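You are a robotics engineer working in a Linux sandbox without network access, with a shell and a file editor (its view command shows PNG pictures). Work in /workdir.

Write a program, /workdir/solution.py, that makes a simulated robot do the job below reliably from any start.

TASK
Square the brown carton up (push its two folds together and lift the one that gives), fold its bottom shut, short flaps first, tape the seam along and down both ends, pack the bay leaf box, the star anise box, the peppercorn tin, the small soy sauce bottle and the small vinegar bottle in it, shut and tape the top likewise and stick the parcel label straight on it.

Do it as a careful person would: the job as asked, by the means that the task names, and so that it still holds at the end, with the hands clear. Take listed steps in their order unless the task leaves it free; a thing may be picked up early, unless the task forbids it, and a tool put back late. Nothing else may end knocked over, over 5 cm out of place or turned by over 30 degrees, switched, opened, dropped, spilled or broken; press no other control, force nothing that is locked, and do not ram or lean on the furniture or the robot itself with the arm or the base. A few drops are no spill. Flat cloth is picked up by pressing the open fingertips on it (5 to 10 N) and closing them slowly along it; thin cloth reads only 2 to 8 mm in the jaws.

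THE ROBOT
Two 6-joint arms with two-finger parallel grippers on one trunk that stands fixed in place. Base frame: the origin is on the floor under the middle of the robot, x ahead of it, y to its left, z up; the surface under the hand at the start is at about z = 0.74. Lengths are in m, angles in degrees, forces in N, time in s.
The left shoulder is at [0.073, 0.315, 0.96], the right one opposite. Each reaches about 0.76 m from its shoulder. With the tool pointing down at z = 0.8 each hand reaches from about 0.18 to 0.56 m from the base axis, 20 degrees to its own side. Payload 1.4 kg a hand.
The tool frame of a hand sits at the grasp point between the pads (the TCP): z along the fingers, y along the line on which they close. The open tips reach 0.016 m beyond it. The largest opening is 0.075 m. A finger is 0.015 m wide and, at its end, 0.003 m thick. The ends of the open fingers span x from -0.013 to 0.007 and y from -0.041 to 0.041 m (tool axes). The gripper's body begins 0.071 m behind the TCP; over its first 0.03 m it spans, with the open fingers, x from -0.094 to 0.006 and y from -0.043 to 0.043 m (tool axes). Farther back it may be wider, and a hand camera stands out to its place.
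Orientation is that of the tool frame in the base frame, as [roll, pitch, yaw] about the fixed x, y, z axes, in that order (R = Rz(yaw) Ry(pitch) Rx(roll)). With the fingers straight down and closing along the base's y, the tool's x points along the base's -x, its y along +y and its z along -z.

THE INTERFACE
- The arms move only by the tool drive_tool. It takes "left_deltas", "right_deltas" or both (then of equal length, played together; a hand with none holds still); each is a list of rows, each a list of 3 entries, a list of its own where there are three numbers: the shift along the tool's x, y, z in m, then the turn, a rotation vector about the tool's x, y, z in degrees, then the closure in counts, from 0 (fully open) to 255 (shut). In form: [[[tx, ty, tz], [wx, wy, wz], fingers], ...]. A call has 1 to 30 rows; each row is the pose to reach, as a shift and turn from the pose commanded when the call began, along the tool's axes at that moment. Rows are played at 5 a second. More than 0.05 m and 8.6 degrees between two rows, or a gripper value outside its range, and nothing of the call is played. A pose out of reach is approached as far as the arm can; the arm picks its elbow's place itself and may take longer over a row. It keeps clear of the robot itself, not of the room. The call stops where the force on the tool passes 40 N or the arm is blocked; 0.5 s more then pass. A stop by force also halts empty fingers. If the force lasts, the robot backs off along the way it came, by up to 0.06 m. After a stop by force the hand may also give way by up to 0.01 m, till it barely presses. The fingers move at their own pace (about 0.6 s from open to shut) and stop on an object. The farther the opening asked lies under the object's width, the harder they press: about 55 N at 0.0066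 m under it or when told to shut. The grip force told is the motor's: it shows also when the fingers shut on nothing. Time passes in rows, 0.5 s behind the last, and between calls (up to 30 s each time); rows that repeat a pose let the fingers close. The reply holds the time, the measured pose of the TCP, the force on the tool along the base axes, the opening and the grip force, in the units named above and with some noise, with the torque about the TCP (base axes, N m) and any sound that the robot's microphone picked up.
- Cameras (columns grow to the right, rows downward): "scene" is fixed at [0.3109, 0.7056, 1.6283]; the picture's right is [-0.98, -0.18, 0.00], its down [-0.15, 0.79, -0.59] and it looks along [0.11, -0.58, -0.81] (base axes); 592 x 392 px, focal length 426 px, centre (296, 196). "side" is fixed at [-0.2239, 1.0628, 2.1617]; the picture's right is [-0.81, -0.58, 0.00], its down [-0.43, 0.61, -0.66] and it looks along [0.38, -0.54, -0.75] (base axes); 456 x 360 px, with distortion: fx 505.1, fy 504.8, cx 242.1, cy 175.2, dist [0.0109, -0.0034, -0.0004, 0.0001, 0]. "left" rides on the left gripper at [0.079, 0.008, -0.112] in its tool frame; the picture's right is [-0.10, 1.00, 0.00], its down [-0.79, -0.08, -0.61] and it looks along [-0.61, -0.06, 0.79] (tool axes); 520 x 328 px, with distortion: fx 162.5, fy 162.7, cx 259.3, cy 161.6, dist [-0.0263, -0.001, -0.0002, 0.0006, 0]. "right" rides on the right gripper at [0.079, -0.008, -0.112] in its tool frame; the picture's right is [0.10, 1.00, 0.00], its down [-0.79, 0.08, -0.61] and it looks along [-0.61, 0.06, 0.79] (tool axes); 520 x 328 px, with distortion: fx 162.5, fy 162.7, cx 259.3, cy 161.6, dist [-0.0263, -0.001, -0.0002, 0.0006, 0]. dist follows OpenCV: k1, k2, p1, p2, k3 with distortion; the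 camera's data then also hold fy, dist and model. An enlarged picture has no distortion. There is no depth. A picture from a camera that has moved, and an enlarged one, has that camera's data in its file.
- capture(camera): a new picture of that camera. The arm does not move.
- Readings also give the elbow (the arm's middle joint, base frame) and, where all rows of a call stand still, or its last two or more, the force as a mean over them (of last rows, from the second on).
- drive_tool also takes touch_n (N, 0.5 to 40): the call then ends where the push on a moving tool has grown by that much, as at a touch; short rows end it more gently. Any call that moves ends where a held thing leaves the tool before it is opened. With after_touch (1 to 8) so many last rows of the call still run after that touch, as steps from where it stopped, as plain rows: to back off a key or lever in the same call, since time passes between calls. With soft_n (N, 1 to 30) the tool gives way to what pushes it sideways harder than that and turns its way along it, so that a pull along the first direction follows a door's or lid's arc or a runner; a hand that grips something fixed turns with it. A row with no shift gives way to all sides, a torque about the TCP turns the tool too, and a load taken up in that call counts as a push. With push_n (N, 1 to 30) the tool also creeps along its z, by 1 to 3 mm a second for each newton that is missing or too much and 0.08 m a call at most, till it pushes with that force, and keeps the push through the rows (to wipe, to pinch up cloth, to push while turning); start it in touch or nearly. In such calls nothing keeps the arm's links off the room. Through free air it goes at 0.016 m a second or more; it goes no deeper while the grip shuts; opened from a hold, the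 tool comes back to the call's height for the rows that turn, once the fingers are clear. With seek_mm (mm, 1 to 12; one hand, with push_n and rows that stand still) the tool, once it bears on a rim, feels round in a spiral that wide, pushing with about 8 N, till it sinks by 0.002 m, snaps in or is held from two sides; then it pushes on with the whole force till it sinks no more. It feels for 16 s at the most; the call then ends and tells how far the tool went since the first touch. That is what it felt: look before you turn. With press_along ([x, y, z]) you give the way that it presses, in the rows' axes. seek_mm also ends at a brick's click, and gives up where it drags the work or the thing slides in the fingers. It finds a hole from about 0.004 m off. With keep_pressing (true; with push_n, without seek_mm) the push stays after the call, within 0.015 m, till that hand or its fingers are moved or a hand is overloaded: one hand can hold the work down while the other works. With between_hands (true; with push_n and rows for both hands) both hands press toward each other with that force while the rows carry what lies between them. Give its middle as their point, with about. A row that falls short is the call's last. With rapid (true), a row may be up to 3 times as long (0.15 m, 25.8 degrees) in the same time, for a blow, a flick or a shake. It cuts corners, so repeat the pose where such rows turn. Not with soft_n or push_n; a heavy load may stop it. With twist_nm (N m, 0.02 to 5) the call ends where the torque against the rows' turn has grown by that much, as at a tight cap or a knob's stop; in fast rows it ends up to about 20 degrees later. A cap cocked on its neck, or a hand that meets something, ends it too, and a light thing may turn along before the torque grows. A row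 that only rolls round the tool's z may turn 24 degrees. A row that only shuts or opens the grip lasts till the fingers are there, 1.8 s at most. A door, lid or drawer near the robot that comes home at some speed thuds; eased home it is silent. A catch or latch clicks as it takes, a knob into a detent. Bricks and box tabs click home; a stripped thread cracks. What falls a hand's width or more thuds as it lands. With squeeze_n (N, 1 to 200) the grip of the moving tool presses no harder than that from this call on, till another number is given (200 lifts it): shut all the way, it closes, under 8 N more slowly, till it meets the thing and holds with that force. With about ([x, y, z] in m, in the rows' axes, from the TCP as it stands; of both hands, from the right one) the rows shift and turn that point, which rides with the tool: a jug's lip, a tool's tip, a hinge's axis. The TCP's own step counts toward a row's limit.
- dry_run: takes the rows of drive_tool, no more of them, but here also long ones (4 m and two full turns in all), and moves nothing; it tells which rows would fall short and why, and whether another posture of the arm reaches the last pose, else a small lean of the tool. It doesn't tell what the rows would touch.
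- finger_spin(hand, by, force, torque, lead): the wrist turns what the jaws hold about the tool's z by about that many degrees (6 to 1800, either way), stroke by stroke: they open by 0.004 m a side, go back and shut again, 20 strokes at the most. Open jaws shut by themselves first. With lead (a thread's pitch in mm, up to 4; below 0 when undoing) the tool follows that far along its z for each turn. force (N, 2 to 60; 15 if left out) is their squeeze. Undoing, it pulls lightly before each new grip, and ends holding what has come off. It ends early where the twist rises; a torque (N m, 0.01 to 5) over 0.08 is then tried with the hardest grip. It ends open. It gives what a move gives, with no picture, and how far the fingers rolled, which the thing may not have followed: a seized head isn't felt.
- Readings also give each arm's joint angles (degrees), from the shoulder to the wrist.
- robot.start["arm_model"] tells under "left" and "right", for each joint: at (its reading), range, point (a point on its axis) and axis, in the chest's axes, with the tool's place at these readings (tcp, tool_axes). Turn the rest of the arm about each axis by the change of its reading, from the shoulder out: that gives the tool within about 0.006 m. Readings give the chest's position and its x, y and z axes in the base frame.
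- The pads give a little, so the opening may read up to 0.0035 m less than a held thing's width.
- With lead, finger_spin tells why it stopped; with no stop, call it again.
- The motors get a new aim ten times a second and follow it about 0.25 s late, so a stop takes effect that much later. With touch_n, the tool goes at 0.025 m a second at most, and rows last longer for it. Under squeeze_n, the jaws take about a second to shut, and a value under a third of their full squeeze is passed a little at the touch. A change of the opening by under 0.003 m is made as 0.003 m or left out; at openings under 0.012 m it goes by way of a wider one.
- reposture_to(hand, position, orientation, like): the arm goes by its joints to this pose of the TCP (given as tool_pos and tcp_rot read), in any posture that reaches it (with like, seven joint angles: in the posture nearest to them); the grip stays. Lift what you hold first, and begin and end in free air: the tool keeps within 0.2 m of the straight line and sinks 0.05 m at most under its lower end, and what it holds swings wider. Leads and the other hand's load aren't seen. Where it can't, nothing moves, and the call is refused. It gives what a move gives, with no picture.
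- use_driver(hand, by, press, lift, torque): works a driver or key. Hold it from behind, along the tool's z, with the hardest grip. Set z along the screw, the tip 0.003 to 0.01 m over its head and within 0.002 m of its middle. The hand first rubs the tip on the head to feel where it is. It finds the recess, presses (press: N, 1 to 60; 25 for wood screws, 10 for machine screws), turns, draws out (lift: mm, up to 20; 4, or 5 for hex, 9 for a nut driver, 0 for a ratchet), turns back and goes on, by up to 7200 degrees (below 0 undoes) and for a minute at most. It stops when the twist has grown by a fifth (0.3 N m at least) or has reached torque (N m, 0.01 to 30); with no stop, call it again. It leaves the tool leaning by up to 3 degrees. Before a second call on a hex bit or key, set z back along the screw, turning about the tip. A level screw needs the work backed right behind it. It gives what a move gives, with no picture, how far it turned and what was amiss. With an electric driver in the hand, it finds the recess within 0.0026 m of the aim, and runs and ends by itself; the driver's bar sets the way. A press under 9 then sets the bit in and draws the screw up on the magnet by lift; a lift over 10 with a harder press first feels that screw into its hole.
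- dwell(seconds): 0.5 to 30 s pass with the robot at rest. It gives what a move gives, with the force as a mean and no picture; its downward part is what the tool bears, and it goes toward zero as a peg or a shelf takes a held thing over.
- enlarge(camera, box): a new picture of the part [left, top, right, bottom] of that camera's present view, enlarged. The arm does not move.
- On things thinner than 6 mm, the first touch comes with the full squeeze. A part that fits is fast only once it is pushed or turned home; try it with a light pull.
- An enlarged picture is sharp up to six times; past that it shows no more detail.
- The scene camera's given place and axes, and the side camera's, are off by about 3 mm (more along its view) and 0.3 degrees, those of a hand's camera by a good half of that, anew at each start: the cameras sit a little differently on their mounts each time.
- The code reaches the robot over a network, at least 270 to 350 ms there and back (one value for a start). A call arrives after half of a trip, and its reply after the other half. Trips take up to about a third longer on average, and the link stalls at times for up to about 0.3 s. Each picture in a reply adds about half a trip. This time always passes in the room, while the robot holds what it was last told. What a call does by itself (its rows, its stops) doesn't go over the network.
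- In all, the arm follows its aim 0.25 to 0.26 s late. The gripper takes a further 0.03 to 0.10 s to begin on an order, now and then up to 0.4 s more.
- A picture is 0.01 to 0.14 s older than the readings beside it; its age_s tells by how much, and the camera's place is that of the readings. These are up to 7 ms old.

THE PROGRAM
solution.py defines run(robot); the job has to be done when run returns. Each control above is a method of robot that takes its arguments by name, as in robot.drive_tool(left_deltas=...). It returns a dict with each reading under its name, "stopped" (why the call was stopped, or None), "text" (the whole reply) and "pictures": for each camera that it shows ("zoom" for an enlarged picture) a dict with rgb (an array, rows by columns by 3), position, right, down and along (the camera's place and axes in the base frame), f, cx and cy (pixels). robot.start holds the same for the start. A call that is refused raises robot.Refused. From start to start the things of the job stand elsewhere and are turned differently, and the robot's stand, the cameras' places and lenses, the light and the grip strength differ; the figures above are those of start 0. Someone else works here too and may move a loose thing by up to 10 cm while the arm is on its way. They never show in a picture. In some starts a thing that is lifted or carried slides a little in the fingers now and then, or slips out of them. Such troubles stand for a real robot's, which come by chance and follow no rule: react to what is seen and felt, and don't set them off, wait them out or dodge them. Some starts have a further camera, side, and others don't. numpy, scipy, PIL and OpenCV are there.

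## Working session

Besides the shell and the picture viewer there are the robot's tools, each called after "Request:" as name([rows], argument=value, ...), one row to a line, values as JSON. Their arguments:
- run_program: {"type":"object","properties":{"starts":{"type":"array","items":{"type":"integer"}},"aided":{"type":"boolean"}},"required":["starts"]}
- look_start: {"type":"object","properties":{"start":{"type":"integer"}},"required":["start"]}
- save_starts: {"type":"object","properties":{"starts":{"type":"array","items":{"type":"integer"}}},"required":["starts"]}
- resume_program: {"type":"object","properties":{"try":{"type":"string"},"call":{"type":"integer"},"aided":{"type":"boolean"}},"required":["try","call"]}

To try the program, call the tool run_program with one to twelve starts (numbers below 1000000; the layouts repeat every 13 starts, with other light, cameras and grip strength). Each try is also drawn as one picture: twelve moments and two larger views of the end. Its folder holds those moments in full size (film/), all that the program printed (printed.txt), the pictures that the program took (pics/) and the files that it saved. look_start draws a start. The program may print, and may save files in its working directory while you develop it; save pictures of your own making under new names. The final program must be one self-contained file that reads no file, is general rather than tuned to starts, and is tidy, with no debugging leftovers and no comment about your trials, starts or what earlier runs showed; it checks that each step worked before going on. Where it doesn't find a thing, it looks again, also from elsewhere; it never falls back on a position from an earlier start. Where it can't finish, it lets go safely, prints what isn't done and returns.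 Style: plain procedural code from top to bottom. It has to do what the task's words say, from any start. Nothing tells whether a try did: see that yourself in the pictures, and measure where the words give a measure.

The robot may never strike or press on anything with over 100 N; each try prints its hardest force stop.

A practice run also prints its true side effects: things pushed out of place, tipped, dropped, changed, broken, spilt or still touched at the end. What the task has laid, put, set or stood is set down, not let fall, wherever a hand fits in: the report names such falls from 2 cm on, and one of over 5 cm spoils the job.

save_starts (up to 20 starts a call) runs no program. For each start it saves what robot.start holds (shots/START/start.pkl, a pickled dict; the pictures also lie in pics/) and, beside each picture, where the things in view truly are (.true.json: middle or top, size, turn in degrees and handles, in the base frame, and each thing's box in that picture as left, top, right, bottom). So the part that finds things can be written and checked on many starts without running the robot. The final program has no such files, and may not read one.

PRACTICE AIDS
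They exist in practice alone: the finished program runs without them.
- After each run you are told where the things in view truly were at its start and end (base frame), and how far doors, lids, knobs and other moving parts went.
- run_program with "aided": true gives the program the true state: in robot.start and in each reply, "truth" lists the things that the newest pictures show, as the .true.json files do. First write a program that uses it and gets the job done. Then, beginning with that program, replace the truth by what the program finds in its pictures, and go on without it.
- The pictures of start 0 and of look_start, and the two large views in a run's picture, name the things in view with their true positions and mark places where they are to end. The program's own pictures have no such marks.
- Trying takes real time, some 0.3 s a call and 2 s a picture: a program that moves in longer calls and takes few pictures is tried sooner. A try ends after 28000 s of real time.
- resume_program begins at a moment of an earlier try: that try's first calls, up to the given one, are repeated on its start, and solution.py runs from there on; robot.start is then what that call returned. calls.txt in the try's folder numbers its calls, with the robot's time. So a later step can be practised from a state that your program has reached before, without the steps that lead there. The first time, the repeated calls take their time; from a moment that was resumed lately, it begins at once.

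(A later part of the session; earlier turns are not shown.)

```bash
cd /workdir && for s in 76 77; do echo == $s; awk '/CHECK 5 /{f=1;next} /CHECK 6 /{f=0} f' runs/107_start$s/log.txt | cut -c1-220; done; cat new/j_flaps.py
```

```text
== 76
end place 0.51
nip room [np.float64(0.93), np.float64(0.7)]
carton [461 -125] moved [-2 0] 0 0.25/0.42/411 miss [-2 0] -0
carton [456 62] moved [-9 -3] 1 0.29/0.68/309 0.06/0.06/519 miss [0 -2] -1
end grip right 0.73 [-77 60 106] [0. 0.643 -0.766] [460 -80] 15
carton [454 62] moved [-1 1] 1 0.30/1.00/394 miss [-2 -1] 0
pinch ('right', 0.0, array([1, 1, 1]))
carton [479 86] moved [25 23] 4 0.30/0.70/388 miss [-3 0] 1
carton [479 85] moved [0 0] 0 0.29/1.00/396 miss [-3 0] 1
pinch ('right', 0.0332, array([0, -2, -3]))
carton [454 106] moved [-25 21] 25 0.24/0.59/395 miss [-2 0] 1
carton [453 106] moved [-1 1] 0 0.28/0.57/424 miss [-3 1] 1
pinch ('right', 0.0329, array([1, 0, 0]))
FAILED a flap of the carton could not be gripped [' step()', ' File "solution.py", line 2169, in turn_over', ' ~~~~~~~~~~~~~~^^^^^^^^^^', ' pinch({hand: END_GRIPS[k]}, 55)', ' File "solution.py", line 1761, in pinch']
last: ['left_joint angles: [-9.7, -25.4, 0.0, 119.8, 59.8, 86.4, -10.8]', 'right_joint angles: [28.9, 22.9, 0.0, 128.5, -17.8, 74.3, -14.9]', "right joints allow a turn about the tool's z of: [140.0, -100.0]"]
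carton [437 119] moved [-16 12] 20 0.30/0.65/454 miss [-2 -1] 1
end grip right 0.72 [-77 0 106] [0. 0.174 -0.985] [380 -40] 30
carton [436 119] moved [-1 1] 0 0.29/1.00/487 miss [-2 -1] 1
pinch ('right', 0.0027, array([1, 1, 0]))
carton [377 -42] moved [-3 -2] 0 0.25/0.59/379 0.10/0.36/297 miss [-2 -1] 0
stood c=[379 -40 748] y=210 t=90 lw=90 B:f90 T:l0,r1,f0,b1
place [0.378 0.153] 30 score 0.78
carton [378 -42] moved [0 0] 0 0.24/0.53/426 miss [-1 -2] -0
pinch ('left', 0.003, array([1, 1, -1])) ('right', 0.0027, array([0, 2, 1]))
placed [378 153 792] 30 c=[377 153 749] y=210 t=91 lw=90 B:l90,r90 T:l-0,r-1,f0,b1
== 77
end place 0.51
nip room [np.float64(0.87), np.float64(0.71)]
carton [472 -153] moved [0 -1] 0 0.21/0.43/346 miss [4 2] 1
nip [491 0 928] 8 [-6 -9 15] [3 -2 9]
nip [491 0 928] 0 [-2 5 -19] [1 0 -6]
carton [461 -10] moved [-4 0] 0 0.16/0.25/196 0.10/0.29/249 miss [5 -3] 4
end grip right 0.74 [-77 60 106] [0. 0.643 -0.766] [460 -80] 15
carton [458 -3] moved [-3 7] 3 0.24/0.51/380 miss [2 3] 1
pinch ('right', 0.0337, array([0, -1, -1]))
carton [461 7] moved [3 10] 10 0.23/0.68/382 miss [1 1] 1
pinch ('right', 0.0337, array([1, 0, 1]))
carton [462 19] moved [1 12] 11 0.22/0.52/366 miss [1 1] 1
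carton [462 21] moved [1 2] 1 0.23/0.46/366 miss [1 2] 1
pinch ('right', 0.0335, array([2, 0, 0]))
carton [456 34] moved [-6 13] 14 0.22/0.57/376 miss [1 1] 1
FAILED a flap of the carton could not be gripped [' step()', ' File "solution.py", line 2169, in turn_over', ' ~~~~~~~~~~~~~~^^^^^^^^^^', ' pinch({hand: END_GRIPS[k]}, 55)', ' File "solution.py", line 1761, in pinch']
last: ['left_joint angles: [-11.1, -24.7, 0.0, 119.2, 62.6, 82.9, -9.3]', 'right_joint angles: [22.4, 11.4, 0.0, 145.4, -23.4, 79.4, -7.3]', "right joints allow a turn about the tool's z of: [130.0, -110.0]"]
carton [455 34] moved [-1 0] 0 0.23/0.57/356 miss [1 1] 1
end grip right 0.69 [-77 0 106] [0. 0.174 -0.985] [380 40] 30
carton [455 34] moved [0 0] 0 0.23/0.60/392 miss [1 1] 1
pinch ('right', 0.0026, array([0, 0, 0]))
carton [374 45] moved [-6 5] 0 0.26/0.72/425 0.08/0.21/304 miss [2 1] 0
stood c=[372 44 748] y=210 t=90 lw=89 B:f90 T:l0,r1,f0,b-0
place [0.39 0.165] 40 score 0.77
carton [375 45] moved [0 0] 0 0.23/0.54/424 miss [2 1] -0
pinch ('left', 0.0029, array([-1, 0, -3])) ('right', 0.0029, array([0, 1, -3]))
placed [390 165 792] 40 c=[386 166 749] y=220 t=91 lw=89 B:l90,r90 T:l0,r-1,f0,b-0
# ---------------------------------------------------------------- folding the flaps

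SHORT_GRIPS = {hand: flap_grip(hand, 0, 0, -30 * SIDE[hand], SIDE[hand], 0.015) for hand in HANDS}
SLIDING_NEEDS = [(hand, T, 0.045, None) for hand in HANDS for T in (SHORT_GRIPS[hand], backed(SHORT_GRIPS[hand], 0.06))]
PAD_GAP = 0.04


def pad_pose(hand, angle, off=0.001):
    """The tool, in the carton's frame, with the pad of its outer finger on the short flap of its side."""
    s = SIDE[hand]
    lean = np.interp(angle, [95, 145], [22, 8]) if hand == "left" else 34
    R = aim([0.13, -s * sin(lean), -cos(lean)], Y)
    place = apply(flap_frame(hand, angle), [-0.028 * s, CARD + off, np.interp(angle, [90, 140], [0.053, 0.043])])
    return tip_at(place, R, TIP + s * PAD_GAP / 2 * Y)


def corner_grip(name, angle, slant):
    """The left hand, in the carton's frame, pinching a long flap at its left corner."""
    s = 1 if name == "near" else -1
    return flap_grip(name, angle, 0.092 * s, slant * s, -s, 0.02)


def between_arms(B):
    """The room between the arms when they pinch the short flaps of the carton at B."""
    return min(ease("left", backed(B @ SHORT_GRIPS["left"], back)[None], (), outline("right", backed(B @ SHORT_GRIPS["right"], back)), 0.045)[0] for back in (0, 0.06))


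def good_places(needs, height, yaws, step, avoid=(), leftmost=0.21):
    """Places for the standing carton that leave room for tool poses in its frame, each as (hand, pose or a choice of poses, opening, load).

    Returns them with the least and the mean of that room."""
    near, blocks = S["edges"][0] - 0.04 * (height == ON_BOTTOM), room("carton")
    B = flat_poses(lattice((0.34, -0.16), (0.55, leftmost), step, yaws), TABLE + height)
    rim = np.vstack([np.linspace([s * 0.08, -0.115, 0], [s * 0.08, 0.115, 0], 7) for s in (-1, 0, 1)]) + (0.012 - height) * UP
    rim = B[:, None, :3, 3] + rim @ B[:, :3, :3].transpose(0, 2, 1)
    score = np.minimum((rim[..., 0].min(1) - near) / 0.025, np.minimum(gaps(rim, blocks[1:] + list(avoid)).min(1) / 0.04, 1))
    total = score.copy()
    for hand, T, opening, load in needs:
        B, score, total = (v[score >= min(0.15, score.max())] for v in (B, score, total))
        own = np.max([ease(hand, B @ one, blocks, (), opening, load) for one in T.reshape(-1, 4, 4)], 0)
        score, total = np.minimum(score, own), total + own
    return B, score, total / (1 + len(needs))


def best_place(needs, height, yaws, further=None, step=0.0125, **limits):
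    """The best of the good places and the room it leaves; the best few are also judged by the function further."""
    B, score, mean = good_places(needs, height, yaws, step, **limits)
    if further:
        numbers = np.column_stack([B[:, :2, 3], [6 * yaw_of(T) for T in B], np.arange(len(B))])
        few = [int(pick[3]) for pick in peaks(numbers, score + mean / 2, min(36, len(B)), 0.02)]
        B, score, mean = B[few], np.minimum(score[few], [further(T) for T in B[few]]), mean[few]
    k = (score + mean / 2).argmax()
    log("  place", B[k, :2, 3], round(yaw_of(B[k])), "score", score[k].round(2)) if sys._getframe(1).f_code.co_name != "end_place" else None  #dbg
    return B[k], score[k]


def folding_needs(slant):
    needs = [(hand, T, PAD_GAP, None) for hand in HANDS for T in (SHORT_GRIPS[hand], backed(SHORT_GRIPS[hand], 0.055), pad_pose(hand, 0), pad_pose(hand, 98))]
    needs += [("left", corner_grip(name, angle, slant), 0.004, None) for name in ("far", "near") for angle in (78, 0, 45)]
    return needs + [("left", pad_pose("left", 150), PAD_GAP, None), ("left", backed(corner_grip("near", 0, slant), 0.05), 0.04, None)]


def folding_place(height):
    places = {slant: best_place(folding_needs(slant), height, np.arange(-10, 46, 5)) for slant in (80, 70)}
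    S["slant"] = max(places, key=lambda slant: places[slant][1] + slant / 100)
    return places[S["slant"]][0]


def pinch(grips, squeeze):
    """Grips flaps of the standing carton, given for each hand as the tool's pose in the carton's frame."""
    for _ in range(5):
        for hand, grip in grips.items():
            T = backed(S["things"]["carton"] @ grip, 0.06)
            if len(grips) > 1 and hand == "left" and ease(hand, T[None], (), other_arm(hand), 0.045, spare=0.05)[0] < ease(hand, T[None], ())[0]:
                rest("right")
            travel(hand, T, room(), 0.045)
        if not find_carton(grips):
            continue
        goals = {hand: S["things"]["carton"] @ grip for hand, grip in grips.items()}
        together({hand: [backed(T, 0.045), backed(T, 0.004)] for hand, T in goals.items()}, 0.012)
        for hand, T in goals.items():
            settle(hand, T, 4)
        S["opening"].update(dict.fromkeys(grips, 0.0))
        play({hand: [told(hand)] * 2 for hand in grips}, squeeze_n=squeeze)
        log("  pinch", *[(hand, width(hand), mm(tip_of(hand) - apply(T, TIP))) for hand, T in goals.items()], truth_line())  #dbg
        if all(0.0015 < width(hand) < 0.006 for hand in grips):
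            return
        let_flaps_go(grips, 0.045)
    raise Trouble("a flap of the carton could not be gripped")


def let_flaps_go(hands, opening, back=0.06):
    S["opening"].update(dict.fromkeys(hands, opening))
    play({hand: [told(hand)] * 2 for hand in hands})
    together({hand: [backed(told(hand), back)] for hand in hands}, 0.015)


def slide_to(W):
    """Pinches both short flaps, which squares the open carton, and slides it to W."""
    pinch(SHORT_GRIPS, 30)
    for T in line(S["things"]["carton"], W, 0.02, 5.0) + [W]:
        servo({hand: effort(T @ SHORT_GRIPS[hand], -1.5 * UP, free=UP) for hand in HANDS})
    S["things"]["carton"] = W
    log("  placed", mm(W[:3, 3]), round(yaw_of(W)), truth_line("placed"))  #dbg


def push_short_flap(hand, angles, held):
    """Folds the short flap that a hand pinches with the pad of its outer finger, while the other hand holds the carton at the pose held."""
    B = S["things"]["carton"]
    jaws(hand, PAD_GAP)
    go(hand, B @ pad_pose(hand, 0, 0.019), step=0.012)
    S["trim"][hand] = NONE
    for angle in angles:
        force = -np.interp(angle, [0, 12, 40, 75, 100, 140], [0, 1.5, 6.5, 6.5, 5, 5.5]) * (B @ flap_frame(hand, angle))[:3, 1]
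        misses = servo({hand: effort(B @ pad_pose(hand, angle), force), OTHER[hand]: effort(held, -2 * UP - force * (X + Y), free=UP)})
        if angle in (48, angles[-1]): log("  push", hand, angle, *[mm(m) for m in misses.values()], truth_line())  #dbg
    S["upper"][hand] = 90


def pinch_long_flap(name):
    """Pinches a long flap at its left corner; returns the tool's pose in that flap's frame."""
    grip = corner_grip(name, S["upper"][name], S["slant"])
    pinch({"left": grip}, 55)
    B, F = S["things"]["carton"], flap_frame(name, S["upper"][name])
    miss = (B @ F)[:3, :3].T @ (here("left")[:3, 3] - (B @ grip)[:3, 3])
    S["things"]["carton"] = moved(B, miss[1] * (B @ F)[:3, 1] * (X + Y))
    return moved(inv(F) @ grip, miss * (X + UP))


def drag(name, grip, W):
    """Slides the carton to W by the long flap that the left hand pinches, and lets that go."""
    play({"left": [T @ flap_frame(name, S["upper"][name]) @ grip for T in line(S["things"]["carton"], W, 0.008, 2.5)]})
    S["things"]["carton"] = W
    let_flaps_go(["left"], 0.025, 0.038)
    go("left", moved(told("left"), 0.045 * UP), step=0.015)


def roll_long_flap(name, grip, angles, most=0):
    """Turns the long flap that the left hand pinches through angles, pressing the carton down; most is how far it has been bent before."""
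    path = []
    for angle in angles:
        most, F = max(most, angle), S["things"]["carton"] @ flap_frame(name, angle)
        moment = max(0, min(0.4, 0.015 * most) - 0.0125 * (most - angle))
        path.append(pushing("left", F @ grip, -18 * moment * UP, F[:3, 0] * moment * (1 - 18 * grip[2, 3] * sin(angle))))
    play({"left": path})
    log("  roll", name, angle, mm(here("left")[:3, 3] - (F @ grip)[:3, 3]), rotvec((F @ grip)[:3, :3].T @ here("left")[:3, :3]).round(), truth_line())  #dbg
    S["upper"][name] = angle


def crease_long_flap(name, grip, start):
    roll_long_flap(name, grip, np.arange(start, 81, 2.5))
    wait(10)
    roll_long_flap(name, grip, np.arange(76, 45, -3), 80)


def fold_left_flap(W):
    """Squares the carton at W and bends its left short flap so far that it stays flat; the right hand keeps hold of the other."""
    slide_to(W)
    push_short_flap("left", (0, 12, 24, 36, 48, 62, 76, 90, 105, 120, 134, 146, 150), W @ SHORT_GRIPS["right"])
    wait(12)
    together({"left": [W @ pad_pose("left", angle) for angle in (120, 95, 70)] + [backed(W @ pad_pose("left", 70), 0.06)],
              "right": [W @ SHORT_GRIPS["right"]]}, 0.015)


def fold_right_flap():
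    """Holds the right short flap down until the far flap is over it, and creases that one."""
    grip = pinch_long_flap("far")
    push_short_flap("right", (0, 12, 24, 36, 48, 62, 76, 90, 100), S["things"]["carton"] @ flap_frame("far", 0) @ grip)
    roll_long_flap("far", grip, np.arange(2.5, 46, 2.5))
    go("right", backed(told("right"), 0.09), step=0.015)
    rest("right")
    crease_long_flap("far", grip, 47.5)
    let_flaps_go(["left"], 0.025)


def fold_flaps(height):
    """Folds the standing carton's upper short flaps in and creases the long ones, which stay half shut, and takes it to where it is taped."""
    W = folding_place(height)
    S["taping place"] = taping_place(height)
    if not S["upper"]["left"]:
        fold_left_flap(W)
    elif not S["upper"]["right"]:
        pinch({"right": SHORT_GRIPS["right"]}, 30)
    if not S["upper"]["right"]:
        fold_right_flap()
    grip = pinch_long_flap("near")
    crease_long_flap("near", grip, S["upper"]["near"] + 2.5)
    drag("near", grip, S["taping place"])
    log("  folded", truth_line("folded"))  #dbg
```

```bash
cd /workdir && cat new/k_tape.py new/h_gun.py
```

```text
# ---------------------------------------------------------------- taping a seam

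LOW, LEVEL, RIM = TOP - 0.058, TOP + ROLLER_RADIUS, END + ROLLER_RADIUS
GUN_WAY = [(-END - 0.035, LOW, 86), (-RIM, TOP + 0.02, 86), (0.0, LEVEL, 75), (0.07, LEVEL, 40), (RIM, TOP, 40), (RIM + 0.02, TOP, 40), (RIM, LOW, 64), (RIM, LOW, 40)]
STEADIES = np.array([tip_at([x, y, TOP], leaning(way, tilt, roll)) for x in (0.035, 0.048, 0.06) for y in (0.05, 0.01, -0.03) for way in (-120, -150)
                     for tilt in (38, 48) for roll in range(-180, 180, 30)])


def on_roof(above):
    """The left hand, in the carton's frame, with a fingertip on each long flap."""
    return tip_at([0, 0.08, TOP + above], aim([0, -sin(47), -cos(47)], X))


def gun_outline(B, *stop):
    T = B @ rolling(*stop) @ WORKING
    return np.vstack([outline("right", T), carried(B @ rolling(*stop), GUN_BALLS)])


def press_room(B, poses, blocks, balls):
    """The room that the left hand has for pressing on the shut carton at B with each of some poses."""
    return np.min([ease("left", moved(B @ poses, above * UP), blocks + carton_blocks(B, SHUT, SHUT), balls) for above in (0, 0.04)], 0)


def press_down(T, force):
    """Brings the left fingertips from above to the top of the carton at the pose T and presses there."""
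    travel("left", moved(T, 0.04 * UP), room(), 0.0)
    for above, push in ((0.015, 0), (0, 0.4 * force), (0, force)):
        servo({"left": effort(moved(T, above * UP), -push * UP, free=UP * (above == 0))})


def steadying(B):
    """The left hand's pose for holding the carton down beside the seam while the gun is at its left end, and the room it has."""
    score = press_room(B, STEADIES, room("carton", "gun"), np.vstack([gun_outline(B, *stop) for stop in GUN_WAY[3:]]))
    k = (np.minimum(score, 0.65) + 0.2 * score + STEADIES[:, :2, 3] @ [-8, 2]).argmax()
    return STEADIES[k], score[k]


def taping_place(height):
    load = carried(inv(WORKING), GUN_BALLS)
    needs = [("right", rolling(*stop) @ WORKING, 0.022, load) for stop in GUN_WAY[::-1]]
    needs += [("left", T, 0.045, None) for T in (on_roof(0), on_roof(0.09), backed(corner_grip("near", 46, S["slant"]), 0.038))]
    needs += [(hand, pose(PIVOT + 0.035 * SIDE[hand] * X) @ nips(hand)[0][::2], WIDE, None) for hand in HANDS]

    def between_hands(B):
        first = ease("left", B @ on_roof(0)[None], (), np.vstack([gun_outline(B, *stop) for stop in GUN_WAY[:3]]), 0.045)[0]
        log("     ", B[:2, 3], round(yaw_of(B)), first.round(2), steadying(B)[1].round(2)) if S.get("verbose") else None  #dbg
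        return min(first, steadying(B)[1])

    return best_place(needs, height, np.arange(35, 71, 5), between_hands, leftmost=0.0)[0]


def press_roof():
    """Presses both long flaps shut with the left hand, and keeps them so."""
    for _ in range(4):
        travel("left", S["things"]["carton"] @ on_roof(0.095), room(), WIDE)
        stayed = find_carton(["left"])
        if S["upper"] != SHUT and not close(S["things"]["carton"], S["taping place"], 0.025, 9):
            drag("near", pinch_long_flap("near"), S["taping place"])
        elif stayed:
            break
    B = S["things"]["carton"]
    go("left", B @ on_roof(0.065), step=0.015)
    for above, force, S["opening"]["left"] in ((0.055, 0, WIDE), (0.04, 2, WIDE), (0.03, 7, 0.065), (0.02, 10, 0.05), (0.01, 12, 0.04), (0, 15, 0.034), (0, 15, 0.034)):
        miss = servo({"left": effort(B @ on_roof(above), -force * UP, free=UP * (above == 0))})["left"]
    log("  roof", mm(miss), truth_line("roof"))  #dbg
    if abs(miss[2]) > 0.012:
        raise Trouble("the long flaps do not lie flat")
    expect(B, SHUT, S["lower"])


def roll_to(y, z, slope, way, force):
    """Takes the gun's roller to y and z over the seam, pushing along a way; returns the y and z where it has got to."""
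    B = S["things"]["carton"]
    G, way = B @ rolling(y, z, slope), B[:3, :3] @ way
    T = G @ WORKING
    moment = np.cross(apply(G, ROLLER) - T[:3, 3], force * way)
    S["trim"]["right"] = S["trim"]["right"] - way * (way @ S["trim"]["right"])
    miss = servo({"right": effort(T, force * way, moment, way, apply(inv(WORKING), ROLLER))}, 0.012)["right"] @ B[:3, :3]
    log("  roll", mm([y, z]), round(slope), round(force, 1), "at", mm(miss + [0, y, z]), "trim", mm(S["trim"]["right"] @ B[:3, :3]), true_roller(), said())  #dbg
    if np.linalg.norm(miss) > 0.075:
        raise Trouble("the tape gun has lost the carton")
    return np.array([y, z]) + miss[1:]


def working_grip():
    if gun_room(S["things"]["gun"], WORKING[None])[0] < 0.15:
        park_gun()
    return WORKING


def roll_on_top(y, slope):
    """Rolls the gun along the carton's top to y; returns the roller's height."""
    z = roll_to(y, LEVEL, slope, -UP, 5)[1]
    if z < LEVEL - 0.016:
        raise Trouble("the tape gun has slipped off the carton's top")
    return z


def tape_up():
    """Rolls the tape up the carton's right end and sets the roller on its top; the carton's place is put right by where the wall is felt."""
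    travel("right", S["things"]["carton"] @ rolling(*GUN_WAY[0]) @ WORKING, room())
    for y in (-RIM - 0.02, -RIM - 0.008):
        roll_to(y, LOW, 86, NONE, 0)
    for force in (2, 5, 5):
        wall = roll_to(-RIM, LOW, 86, Y, force)[0]
    wall = max([roll_to(wall, z, 86, Y, np.interp(z, [TOP - 0.03, TOP], [5, 3]))[0] for z in np.linspace(LOW, TOP - 0.002, 7)[1:]][:-1])
    slid = max(0, wall + RIM - 0.009)
    S["things"]["carton"] = S["things"]["carton"] @ pose(slid * Y)
    for start in wall - slid + np.array([0.024, 0.038]):
        for back, above, force in ((0.024, 0.016, 0), (0.012, 0.014, 0), (0, 0.01, 0), (0, 0, 2.5), (0, 0, 5)):
            z = roll_to(start - back, LEVEL + above, 86, -UP * (force > 0), force)[1]
        if z > LEVEL - 0.012:
            return start
    raise Trouble("the tape gun does not get onto the carton's top")


def tape_along(start):
    """Rolls the tape along the seam, while the left hand moves from the flaps to beside the seam; returns the roller's height."""
    B = S["things"]["carton"]
    for y in np.linspace(start, 0.0, 7)[1:]:
        roll_on_top(y, np.interp(y, [-0.1, -0.03], [86, 75]))
    go("left", here("left"), backed(here("left"), 0.1), step=0.015)
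    travel("left", rest_pose("left"), room(), 0.0)
    for y in np.linspace(0.0, 0.07, 5)[1:]:
        top = roll_on_top(y, np.interp(y, [0, 0.07], [75, 40]))
    press_down(B @ steadying(B)[0], 16)
    for y in np.arange(0.085, END, 0.008):
        roll_to(y, top, 40, -UP, 3.5)
    return top


def tape_down(top):
    """Rolls the tape down the carton's left end, cuts it and takes both hands away."""
    for y, z in ((END + 0.004, top + 0.003), (RIM + 0.02, top), (RIM + 0.02, top - 0.024), (RIM + 0.008, top - 0.024)):
        reached = roll_to(y, z, 40, NONE, 0)
    if reached[1] > top - 0.012:
        raise Trouble("the tape gun does not get over the carton's edge")
    wall = roll_to(RIM, z, 40, -Y, 2.5)[0]
    for z in np.linspace(z, top - LEVEL + LOW, 6):
        wall = max(roll_to(wall, z, 40, -Y, 5.5)[0], RIM - 0.025)
    for slope in (48, 56, 64):
        roll_to(wall, z, slope, -Y, 4.5)
    roll_to(wall + 0.02, z, 50, NONE, 0)
    go("left", here("left"), backed(here("left"), 0.08), step=0.015)
    rest("left")
    go("right", S["things"]["carton"] @ rolling(wall + 0.03, TOP + 0.07, 50) @ WORKING, step=0.015)


def tape_seam():
    """Lays one strip of tape up the carton's right end, along the seam and down its left end, and looks at it."""
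    take_gun(working_grip)
    press_roof()
    tape_down(tape_along(tape_up()))
    lay_gun(S["held"]["right"]["place"])
    B = S["things"]["carton"]
    travel("right", lookout("right", apply(B, [0, -END, 0.03]), -B[:3, 1]), room())
    find_carton()
    pictures = glance(S["things"]["carton"][:3, 3])
    for picture in pictures: keep("taped", picture["rgb"])  #dbg
    if S["upper"] != SHUT or bare_spots(pictures) > 1:
        raise Trouble("the tape does not lie all along the seam")


# ---------------------------------------------------------------- taking the tape gun and laying it down

def gun_room(G, grips):
    """The room that the right hand has for gripping the gun, at one or many places and with one or many grips."""
    blocks = room("gun")
    return np.minimum(*[ease("right", T, blocks, (), 0.06) for T in (G @ grips, backed(G @ grips, 0.085))])


def take_gun(choose):
    """Grips the lying gun by its handle, with the grip that choose() gives, and lifts it."""
    for _ in range(5):
        grip = choose()
        travel("right", backed(S["things"]["gun"] @ grip, 0.085), room(), 0.06)
        if not look_again("gun", ["right"]):
            continue
        T = S["things"]["gun"] @ grip
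        go("right", backed(T, 0.04), step=0.02)
        settle("right", backed(T, 0.04))
        go("right", told("right") @ pose([0, 0, 0.04]), step=0.015)
        jaws("right", 0.0, squeeze_n=200)
        log("  gun grip", mm(here("right")[:3, 3] - T[:3, 3]), rotvec(T[:3, :3].T @ here("right")[:3, :3]).round(1), width("right"))  #dbg
        if 0.018 < width("right") < 0.026 and close(here("right"), T, 0.009, 2.5):
            S.setdefault("gun's home", S["things"]["gun"])
            hold("right", "gun", grip, GUN_BALLS)
            return go("right", moved(T, 0.01 * UP), moved(T, 0.05 * UP), step=0.015)
        jaws("right", 0.06)
        go("right", backed(T, 0.085))
        anchor("right")
    raise Trouble("the tape gun could not be gripped")


def lay_gun(G):
    T = G @ S["held"]["right"]["grip"]
    travel("right", moved(T, 0.05 * UP), room())
    go("right", moved(T, 0.012 * UP), step=0.015)
    settle("right", moved(T, 0.012 * UP), 1)
    empty("right")
    S["things"]["gun"] = G
    go("right", moved(told("right"), -0.014 * UP), step=0.004)
    jaws("right", 0.06)
    go("right", backed(told("right"), 0.08), step=0.02)


def carrying_grip(G):
    """The grip for taking the gun from where it lies to G."""
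    score = np.minimum(gun_room(S["things"]["gun"], CARRYING), gun_room(G, CARRYING))
    k = (np.minimum(score, 0.8) - 0.015 * np.arange(len(score))).argmax()
    log("  carry grip", k, "score", score[k].round(2))  #dbg
    return CARRYING[k]


def parking_place():
    """A place out of the way where the gun can be carried to and then be gripped for work."""
    (near, right), C = S["edges"], S["things"]["carton"]
    G = flat_poses(lattice((near + 0.02, right + 0.05), (0.6, 0.0), 0.02, np.arange(-180, 180, 10)), GUN_LYING)
    balls = G[:, None, :3, 3] + GUN_BALLS[:, :3] @ G[:, :3, :3].transpose(0, 2, 1)
    hub = G[:, :3, 3] + G[:, :3, :3] @ HUB
    busy = [] if S["upper"] else [block(C, [-0.18, -0.4, 0], [0.14, 0.11, 0.1])]
    clear = (gaps(balls, room("gun")[1:] + busy) - GUN_BALLS[:, 3]).min(1)
    aside = np.linalg.norm(balls[..., :2] - [0.46, S.setdefault("middle", C[1, 3] - 0.08)], axis=2).min(1)
    inside = np.minimum(hub[:, 0] - near, hub[:, 1] - right - 0.02)
    score = np.minimum(np.minimum(clear / 0.035, (inside - 0.03) / 0.04), 1)
    for further in (lambda: gun_room(G, WORKING), lambda: np.max([np.minimum(gun_room(G, grip), first) for grip, first in zip(CARRYING, gun_room(S["things"]["gun"], CARRYING))], 0)):
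        G, score, aside, inside = (v[score > min(0.3, score.max() - 0.1)] for v in (G, score, aside, inside))
        score = np.minimum(score, further() / 0.8)
    k = (score + np.minimum(aside, 0.42) / 0.3 + inside).argmax()
    log("  parking", G[k, :2, 3], round(yaw_of(G[k])), "score", score[k].round(2), "aside", aside[k].round(2))  #dbg
    return G[k]


def park_gun():
    def choose():
        S["parking"] = parking_place()
        return carrying_grip(S["parking"])

    take_gun(choose)
    lay_gun(S["parking"])


def return_gun():
    home = S["gun's home"]
    take_gun(lambda: carrying_grip(home))
    lay_gun(home)
    look_again("gun", ["right"])
    if not close(S["things"]["gun"], home, 0.03, 15):
        raise Trouble("the tape gun does not lie in its place")
    rest(*HANDS)
```

```bash
cd /workdir && cat dev/dev.py; cat tmp/mont.py; grep -n "CHECK" runs/107_start77/log.txt | head -8; awk '$0~/ (7[4-9][0-9]|8[0-4][0-9])\.[0-9]/' runs/107_start77/calls.txt | grep -vE "drive_tool" | head -50
```

```text
# ---------------------------------------------------------------- development only
import resource, pickle, copy, os, sys, time, traceback
np.set_printoptions(precision=3, suppress=True, linewidth=220)
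LOG = open("log.txt", "w"); SHOTS = []; D = dict(truth={}, fresh={}, shift=np.zeros(3), n=0, kept=[])
def mm(v): return np.round(np.asarray(v) * 1000).astype(int) if np.ndim(v) else round(v * 1000)
def log(*a):
    print(" ".join(" ".join(str(x) for x in a).split()).replace("[ ", "["), file=LOG, flush=True)
def said(): return " ".join(l for l in S["reply"]["text"].split("\n") if not l.startswith(("left", "right", "chest", "time")))
def after_call(paths):
    s = re.sub(r"stops so far: \d+(, the hardest at \d+ N)? ?", "", said())
    if s and s not in ("heard: rip",) and "roll_to" not in [f.name for f in traceback.extract_stack()]: log("   said", S["reply"]["time_s"], s[:200])
    if "out of reach" in S["reply"]["text"]:
        log("   REACH", [l[:420] for l in S["reply"]["text"].split("\n") if "reach" in l], [(inverse(READ[h], S["sent"][h]).round(), inverse(READ[h], read_pose(h)).round()) for h in paths])
    D["rips"] = D.get("rips", 0) + s.count("rip")
def note(reply):
    D["fresh"] = {t["name"]: t for t in reply.get("truth") or []}; D["truth"].update(D["fresh"]); D["recent"] = {**D.get("recent", {}), **D["fresh"]}
def after_look(reply, picture): note(reply)
def aided(): return bool(D["truth"])
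TRUE_NAMES = {"gun": "red tape gun", "label": "parcel label", "carton": "brown carton"}
def true_miss(name, T):
    t = D["truth"].get(TRUE_NAMES.get(name, name))
    if not t: return ""
    e = T[:2, 3] - t["centre"][:2]
    if name == "carton" and not S["upper"]: D["shift"] = np.r_[e, 0]
    return f"miss {mm(e)} {wrap(yaw_of(T) - t['yaw'] - 90 * (name == 'carton')):.0f}"
def keep(tag, im):
    im = cv2.resize(np.ascontiguousarray(im[..., ::-1]), (520, 344), interpolation=cv2.INTER_AREA)
    cv2.putText(im, tag, (4, 16), cv2.FONT_HERSHEY_SIMPLEX, 0.55, (0, 255, 255), 2); SHOTS.append(im)
    k = (len(SHOTS) - 1) // 9 * 9; ims = SHOTS[k:k + 9]; n = 3 if len(ims) > 4 else 2
    ims = ims + [np.zeros_like(im)] * (-len(ims) % n)
    cv2.imwrite(f"m{k//9}.jpg", np.vstack([np.hstack(ims[i:i + n]) for i in range(0, len(ims), n)]), [1, 88])
def shot(tag, camera=None, place=None, radius=0.2):
    camera = camera or list(S["whole"])[-1]
    camera = camera if camera in HANDS or camera in S["whole"] else "scene"
    place = S["things"]["carton"][:3, 3] + 0.03 * UP if place is None else place
    picture = look(camera, place, radius); keep(tag, picture["rgb"]); return picture
def peek(camera="scene"): note(S["robot"].capture(camera=camera))
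def true_carton():
    """The carton's pose from the truth, shifted into the program's own frame; its way up is what the program believes."""
    B, f = S["things"]["carton"], D["recent"]
    t = f.get("brown carton inside")
    if abs(B[2, 2]) > 0.9 and not t and "brown carton" in f:
        t = f["brown carton"]; yaw, mine = t["yaw"] + 90, yaw_of(B)
        xy = min((np.array(t["centre"][:2]) + s * 0.0768 * rot(UP, yaw)[:2, 0] for s in (1, -1)), key=lambda p: np.linalg.norm(p - B[:2, 3]))
    elif abs(B[2, 2]) > 0.9 and t:
        xy, yaw = np.array(t["top"][:2]), t["yaw"] + 90; mine = yaw_of(B)
    elif abs(B[2, 1]) > 0.9 and "brown carton" in f:
        t = f["brown carton"]; yaw, mine = t["yaw"], yaw_of(B)
        xy = min((np.array(t["centre"][:2]) + s * 0.0768 * rot(UP, yaw)[:2, 0] for s in (1, -1)), key=lambda p: np.linalg.norm(p - B[:2, 3]))
    elif abs(B[2, 0]) > 0.9 and "brown carton" in f:
        t = f["brown carton"]; xy, yaw = np.array(t["centre"][:2]), t["yaw"] + 90; mine = math.degrees(math.atan2(-B[1, 2], -B[0, 2]))
    else: return None
    return pose([*(xy + D["shift"][:2]), B[2, 3]], rot(UP, wrap(yaw - mine, 180)) @ B[:3, :3])
def truth_line(tag=None, camera=None):
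    if tag and not aided(): shot(tag, camera)
    if not (aided() and (CHATTY or tag)): return ""
    D["recent"] = {}
    shot(tag, camera) if tag else peek()
    f = D["recent"]; t = f.get("brown carton inside") or f.get("brown carton"); s = ""
    if t: s = f"c={mm(np.array((t.get('top') or t['centre'])) + D['shift'])} y={t['yaw'] + 90:.0f} t={f.get('brown carton', {}).get('tilt', '')} "
    for n in ("left", "right", "back"):
        if f"brown carton {n} wall" in f: s += f"{n[0]}w={f[f'brown carton {n} wall']['now']:.0f} "; break
    for end in ("bottom", "top"):
        s += end[0].upper() + ":" + ",".join(f"{n[0]}{f[k]['now']:.0f}" for n in ("left", "right", "front", "back") for k in [f"brown carton {n} {end} flap"] if k in f) + " "
    return s
def record(tag, pictures):
    D["n"] += 1
    pickle.dump(dict(tag=tag, pictures=[{k: v for k, v in p.items() if k != "colours"} for p in pictures], truth=D["recent"], shift=D["shift"], true=true_carton() if aided() and S["upper"] else None, all=D["truth"],
                     S={k: S.get(k) for k in ("things", "upper", "lower", "edges", "wood")}), open(f"rec{D['n']:02d}.pkl", "wb"))
def skip(n):
    if n == 0 and RESUME:
        robot = S["robot"]; state, arm, read, d = pickle.load(open(f"/workdir/runs/{RESUME[0]}/ck{RESUME[1]}.pkl", "rb"))
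        S.update(state, robot=robot); ARM.update(arm); READ.update(read); D.update(d, n=0)
    if n == 0 and not RESUME: note(S["robot"].start)
    return bool(RESUME) and n <= RESUME[1] or n > LAST
def checkpoint(n):
    wait(0.5); log(f"CHECK {n} {STEPS[n][0]} t={S['reply']['time_s']} cpu={time.process_time():.0f} {time.strftime('%H:%M')} {resource.getrusage(0).ru_maxrss >> 10}MB")
    pickle.dump(({k: v for k, v in S.items() if k not in ("robot", "last seen in")}, ARM, READ, D), open(f"ck{n}.pkl", "wb"))
def failed(trouble, tries):
    log("FAILED", trouble, traceback.format_exc().split("\n")[-12:-2:2])
    log("  last:", [l[:260] for l in S["reply"]["text"].split("\n") if "reach" in l or "stop" in l or "joint" in l])
    if "carton" in S["things"]:
        for camera in S["whole"]: shot("failed", camera, radius=0.3)
    return tries >= GIVE_UP
GIVE_UP = 1
_load_arms = load_arms
def load_arms(start):
    if RESUME:
        state, arm, read, d = pickle.load(open(f"/workdir/runs/{RESUME[0]}/ck{RESUME[1]}.pkl", "rb")); ARM.update(arm); READ.update(read)
    else: _load_arms(start)
def true_roller(look=True):
    if look and not (aided() and CHATTY): return ""
    if look: D["recent"] = {}; peek(list(S["whole"])[-1])
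    t = D["recent"].get("red tape gun"); B = true_carton()
    if not t or B is None: return ""
    G = here("right") @ inv(WORKING); c = np.array(t["centre"]); d = np.array(t["handles"][0]) - c
    R = Rot.align_vectors([unit(d), G[:3, 2]], [unit([-0.094, -0.017, 0]), [0, 0, 1]], [100, 1])[0].as_matrix()
    return f"true {mm(apply(inv(B), c + D['shift'] + R @ ROLLER))} box {mm(apply(inv(S['things']['carton']), B[:3, 3])[:2])}"

def carton_seen(pictures, B, fits):
    before = S["things"]["carton"]; T = true_carton() if aided() else None; best = max(fits, key=lambda f: f[2])
    miss = "" if T is None else f"miss {mm(B[:2, 3] - T[:2, 3])} {rotvec(B[:3, :3] @ T[:3, :3].T)[2]:.0f}"
    log("  carton", mm(B[:2, 3]), "moved", mm(B[:2, 3] - before[:2, 3]), round(apart(before, B)[1]), f"sh={best[1]:.0f}" * bool(abs(best[1]) > 2), *D.pop("fits"), miss, "" if best[2] > 0.13 else "UNCLEAR", "" if best is fits[0] else "OTHER WAY")
    if best[2] < 0.17 or best is not fits[0] or T is not None and apart(B, T)[0] > 0.008: record(traceback.extract_stack()[-3].name, pictures)
_glance = glance
def glance(*a, **k):
    D["recent"] = {}
    return _glance(*a, **k)
def search_seen(name, pictures, T, score):
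    t = D["truth"].get(TRUE_NAMES.get(name, name))
    if "feeder" in S["things"] and (score < 0.5 or t and np.linalg.norm(T[:2, 3] - t["centre"][:2] - D["shift"][:2]) > 0.01): record(name, pictures)
_open_cameras = open_cameras
def open_cameras():
    _open_cameras()
    if aided() and round(S["robot"].start["left_tool_pos"][0] * 1e4) % 2 and "side" in S["whole"]:
        del S["whole"]["side"], S["stands"]["side"]; log("  NO SIDE")
#!/usr/bin/env python3
"""mont.py rundir n n n ... [-w width] -> tmp/mont.jpg"""
import sys,glob,cv2,numpy as np
a=sys.argv[1:]; W=520
if '-w' in a: i=a.index('-w'); W=int(a[i+1]); a=a[:i]+a[i+2:]
ims=[]
for x in a:
    if not x.isdigit() or '_' in x: run=glob.glob(f'/workdir/runs/{x}*')[0]; continue
    for f in glob.glob(f'{run}/pics/{int(x):03d}_*.png'):
        im=cv2.resize(cv2.imread(f),(W,W*2//3),interpolation=cv2.INTER_AREA); cv2.putText(im,run[-2:]+' '+f.split('/')[-1][:-4],(4,16),cv2.FONT_HERSHEY_SIMPLEX,0.55,(0,255,255),2); ims.append(im)
n=3 if len(ims)>4 else 2
ims+=[np.zeros_like(ims[0])]*(-len(ims)%n)
cv2.imwrite('/workdir/tmp/mont.jpg',np.vstack([np.hstack(ims[i:i+n]) for i in range(0,len(ims),n)]),[1,88])
13:CHECK 0 look at the table t=110.1 cpu=51 09:27 293MB
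18:CHECK 1 lay the tape gun ready t=135.8 cpu=53 09:28 293MB
48:CHECK 2 square the carton up t=361.5 cpu=61 09:33 293MB
55:CHECK 3 stand the carton on its top flaps t=408.4 cpu=68 09:34 293MB
76:CHECK 4 fold its bottom flaps t=601.6 cpu=81 09:40 293MB
128:CHECK 5 tape its bottom t=773.4 cpu=89 09:44 293MB
156:CHECK 6 turn it over t=976.0 cpu=114 09:49 293MB
205:CHECK 7 pack the goods t=1287.9 cpu=130 09:56 293MB
313 766.7 s enlarge
314 767.2 s capture
315 767.7 s capture
316 770.8 s enlarge
317 771.3 s capture
318 771.8 s capture
319 773.4 s dwell
323 790.2 s enlarge
324 790.7 s capture
325 791.2 s capture
353 828.5 s enlarge
354 829.1 s capture
355 829.6 s capture
358 842.4 s enlarge
359 842.9 s capture
360 843.4 s capture
```

```bash
cd /workdir && sed -n 353,385p runs/107_start77/calls.txt | tr '\n' ';'; python3 tmp/mont.py 107_start77 358 359 360 361 362 363 364 365 366 367 368 369 370 371 372 -w 500; ls runs/107_start77/pics | grep png | awk -F_ '$1>=356 && $1<=380' | tr '\n' ' '
```

```text
353 828.5 s enlarge;354 829.1 s capture;355 829.6 s capture;356 835.7 s drive_tool;357 842.1 s drive_tool;358 842.4 s enlarge;359 842.9 s capture;360 843.4 s capture;361 846.8 s drive_tool;362 847.9 s drive_tool;363 849.8 s drive_tool;364 851.2 s drive_tool;365 853.1 s drive_tool;366 854.5 s drive_tool;367 854.9 s enlarge;368 855.4 s capture;369 855.9 s capture;370 859.6 s drive_tool;371 860.7 s drive_tool;372 862.6 s drive_tool;373 864.0 s drive_tool;374 865.7 s drive_tool;375 867.1 s drive_tool;376 867.5 s enlarge;377 868.0 s capture;378 868.5 s capture;379 872.0 s drive_tool;380 872.3 s enlarge;381 872.8 s capture;382 873.3 s capture;383 876.7 s drive_tool;384 877.7 s drive_tool;385 879.7 s drive_tool;357_left.png 358_right.png 363_zoom.png 364_left.png 365_right.png 
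```

```bash
cd /workdir && ls runs/107_start77/pics | grep png | awk -F_ '$1>=335 && $1<=420' | tr '\n' ' '
```

```text
352_zoom.png 353_left.png 354_right.png 355_zoom.png 357_left.png 358_right.png 363_zoom.png 364_left.png 365_right.png 394_zoom.png 395_left.png 396_right.png 399_zoom.png 400_left.png 401_right.png 408_zoom.png 409_left.png 411_right.png 418_zoom.png 419_left.png 420_right.png 
```

```bash
cd /workdir && python3 tmp/mont.py 107_start77 399 400 401 408 409 411 418 419 420 -w 520
```

```text
(no output)
```

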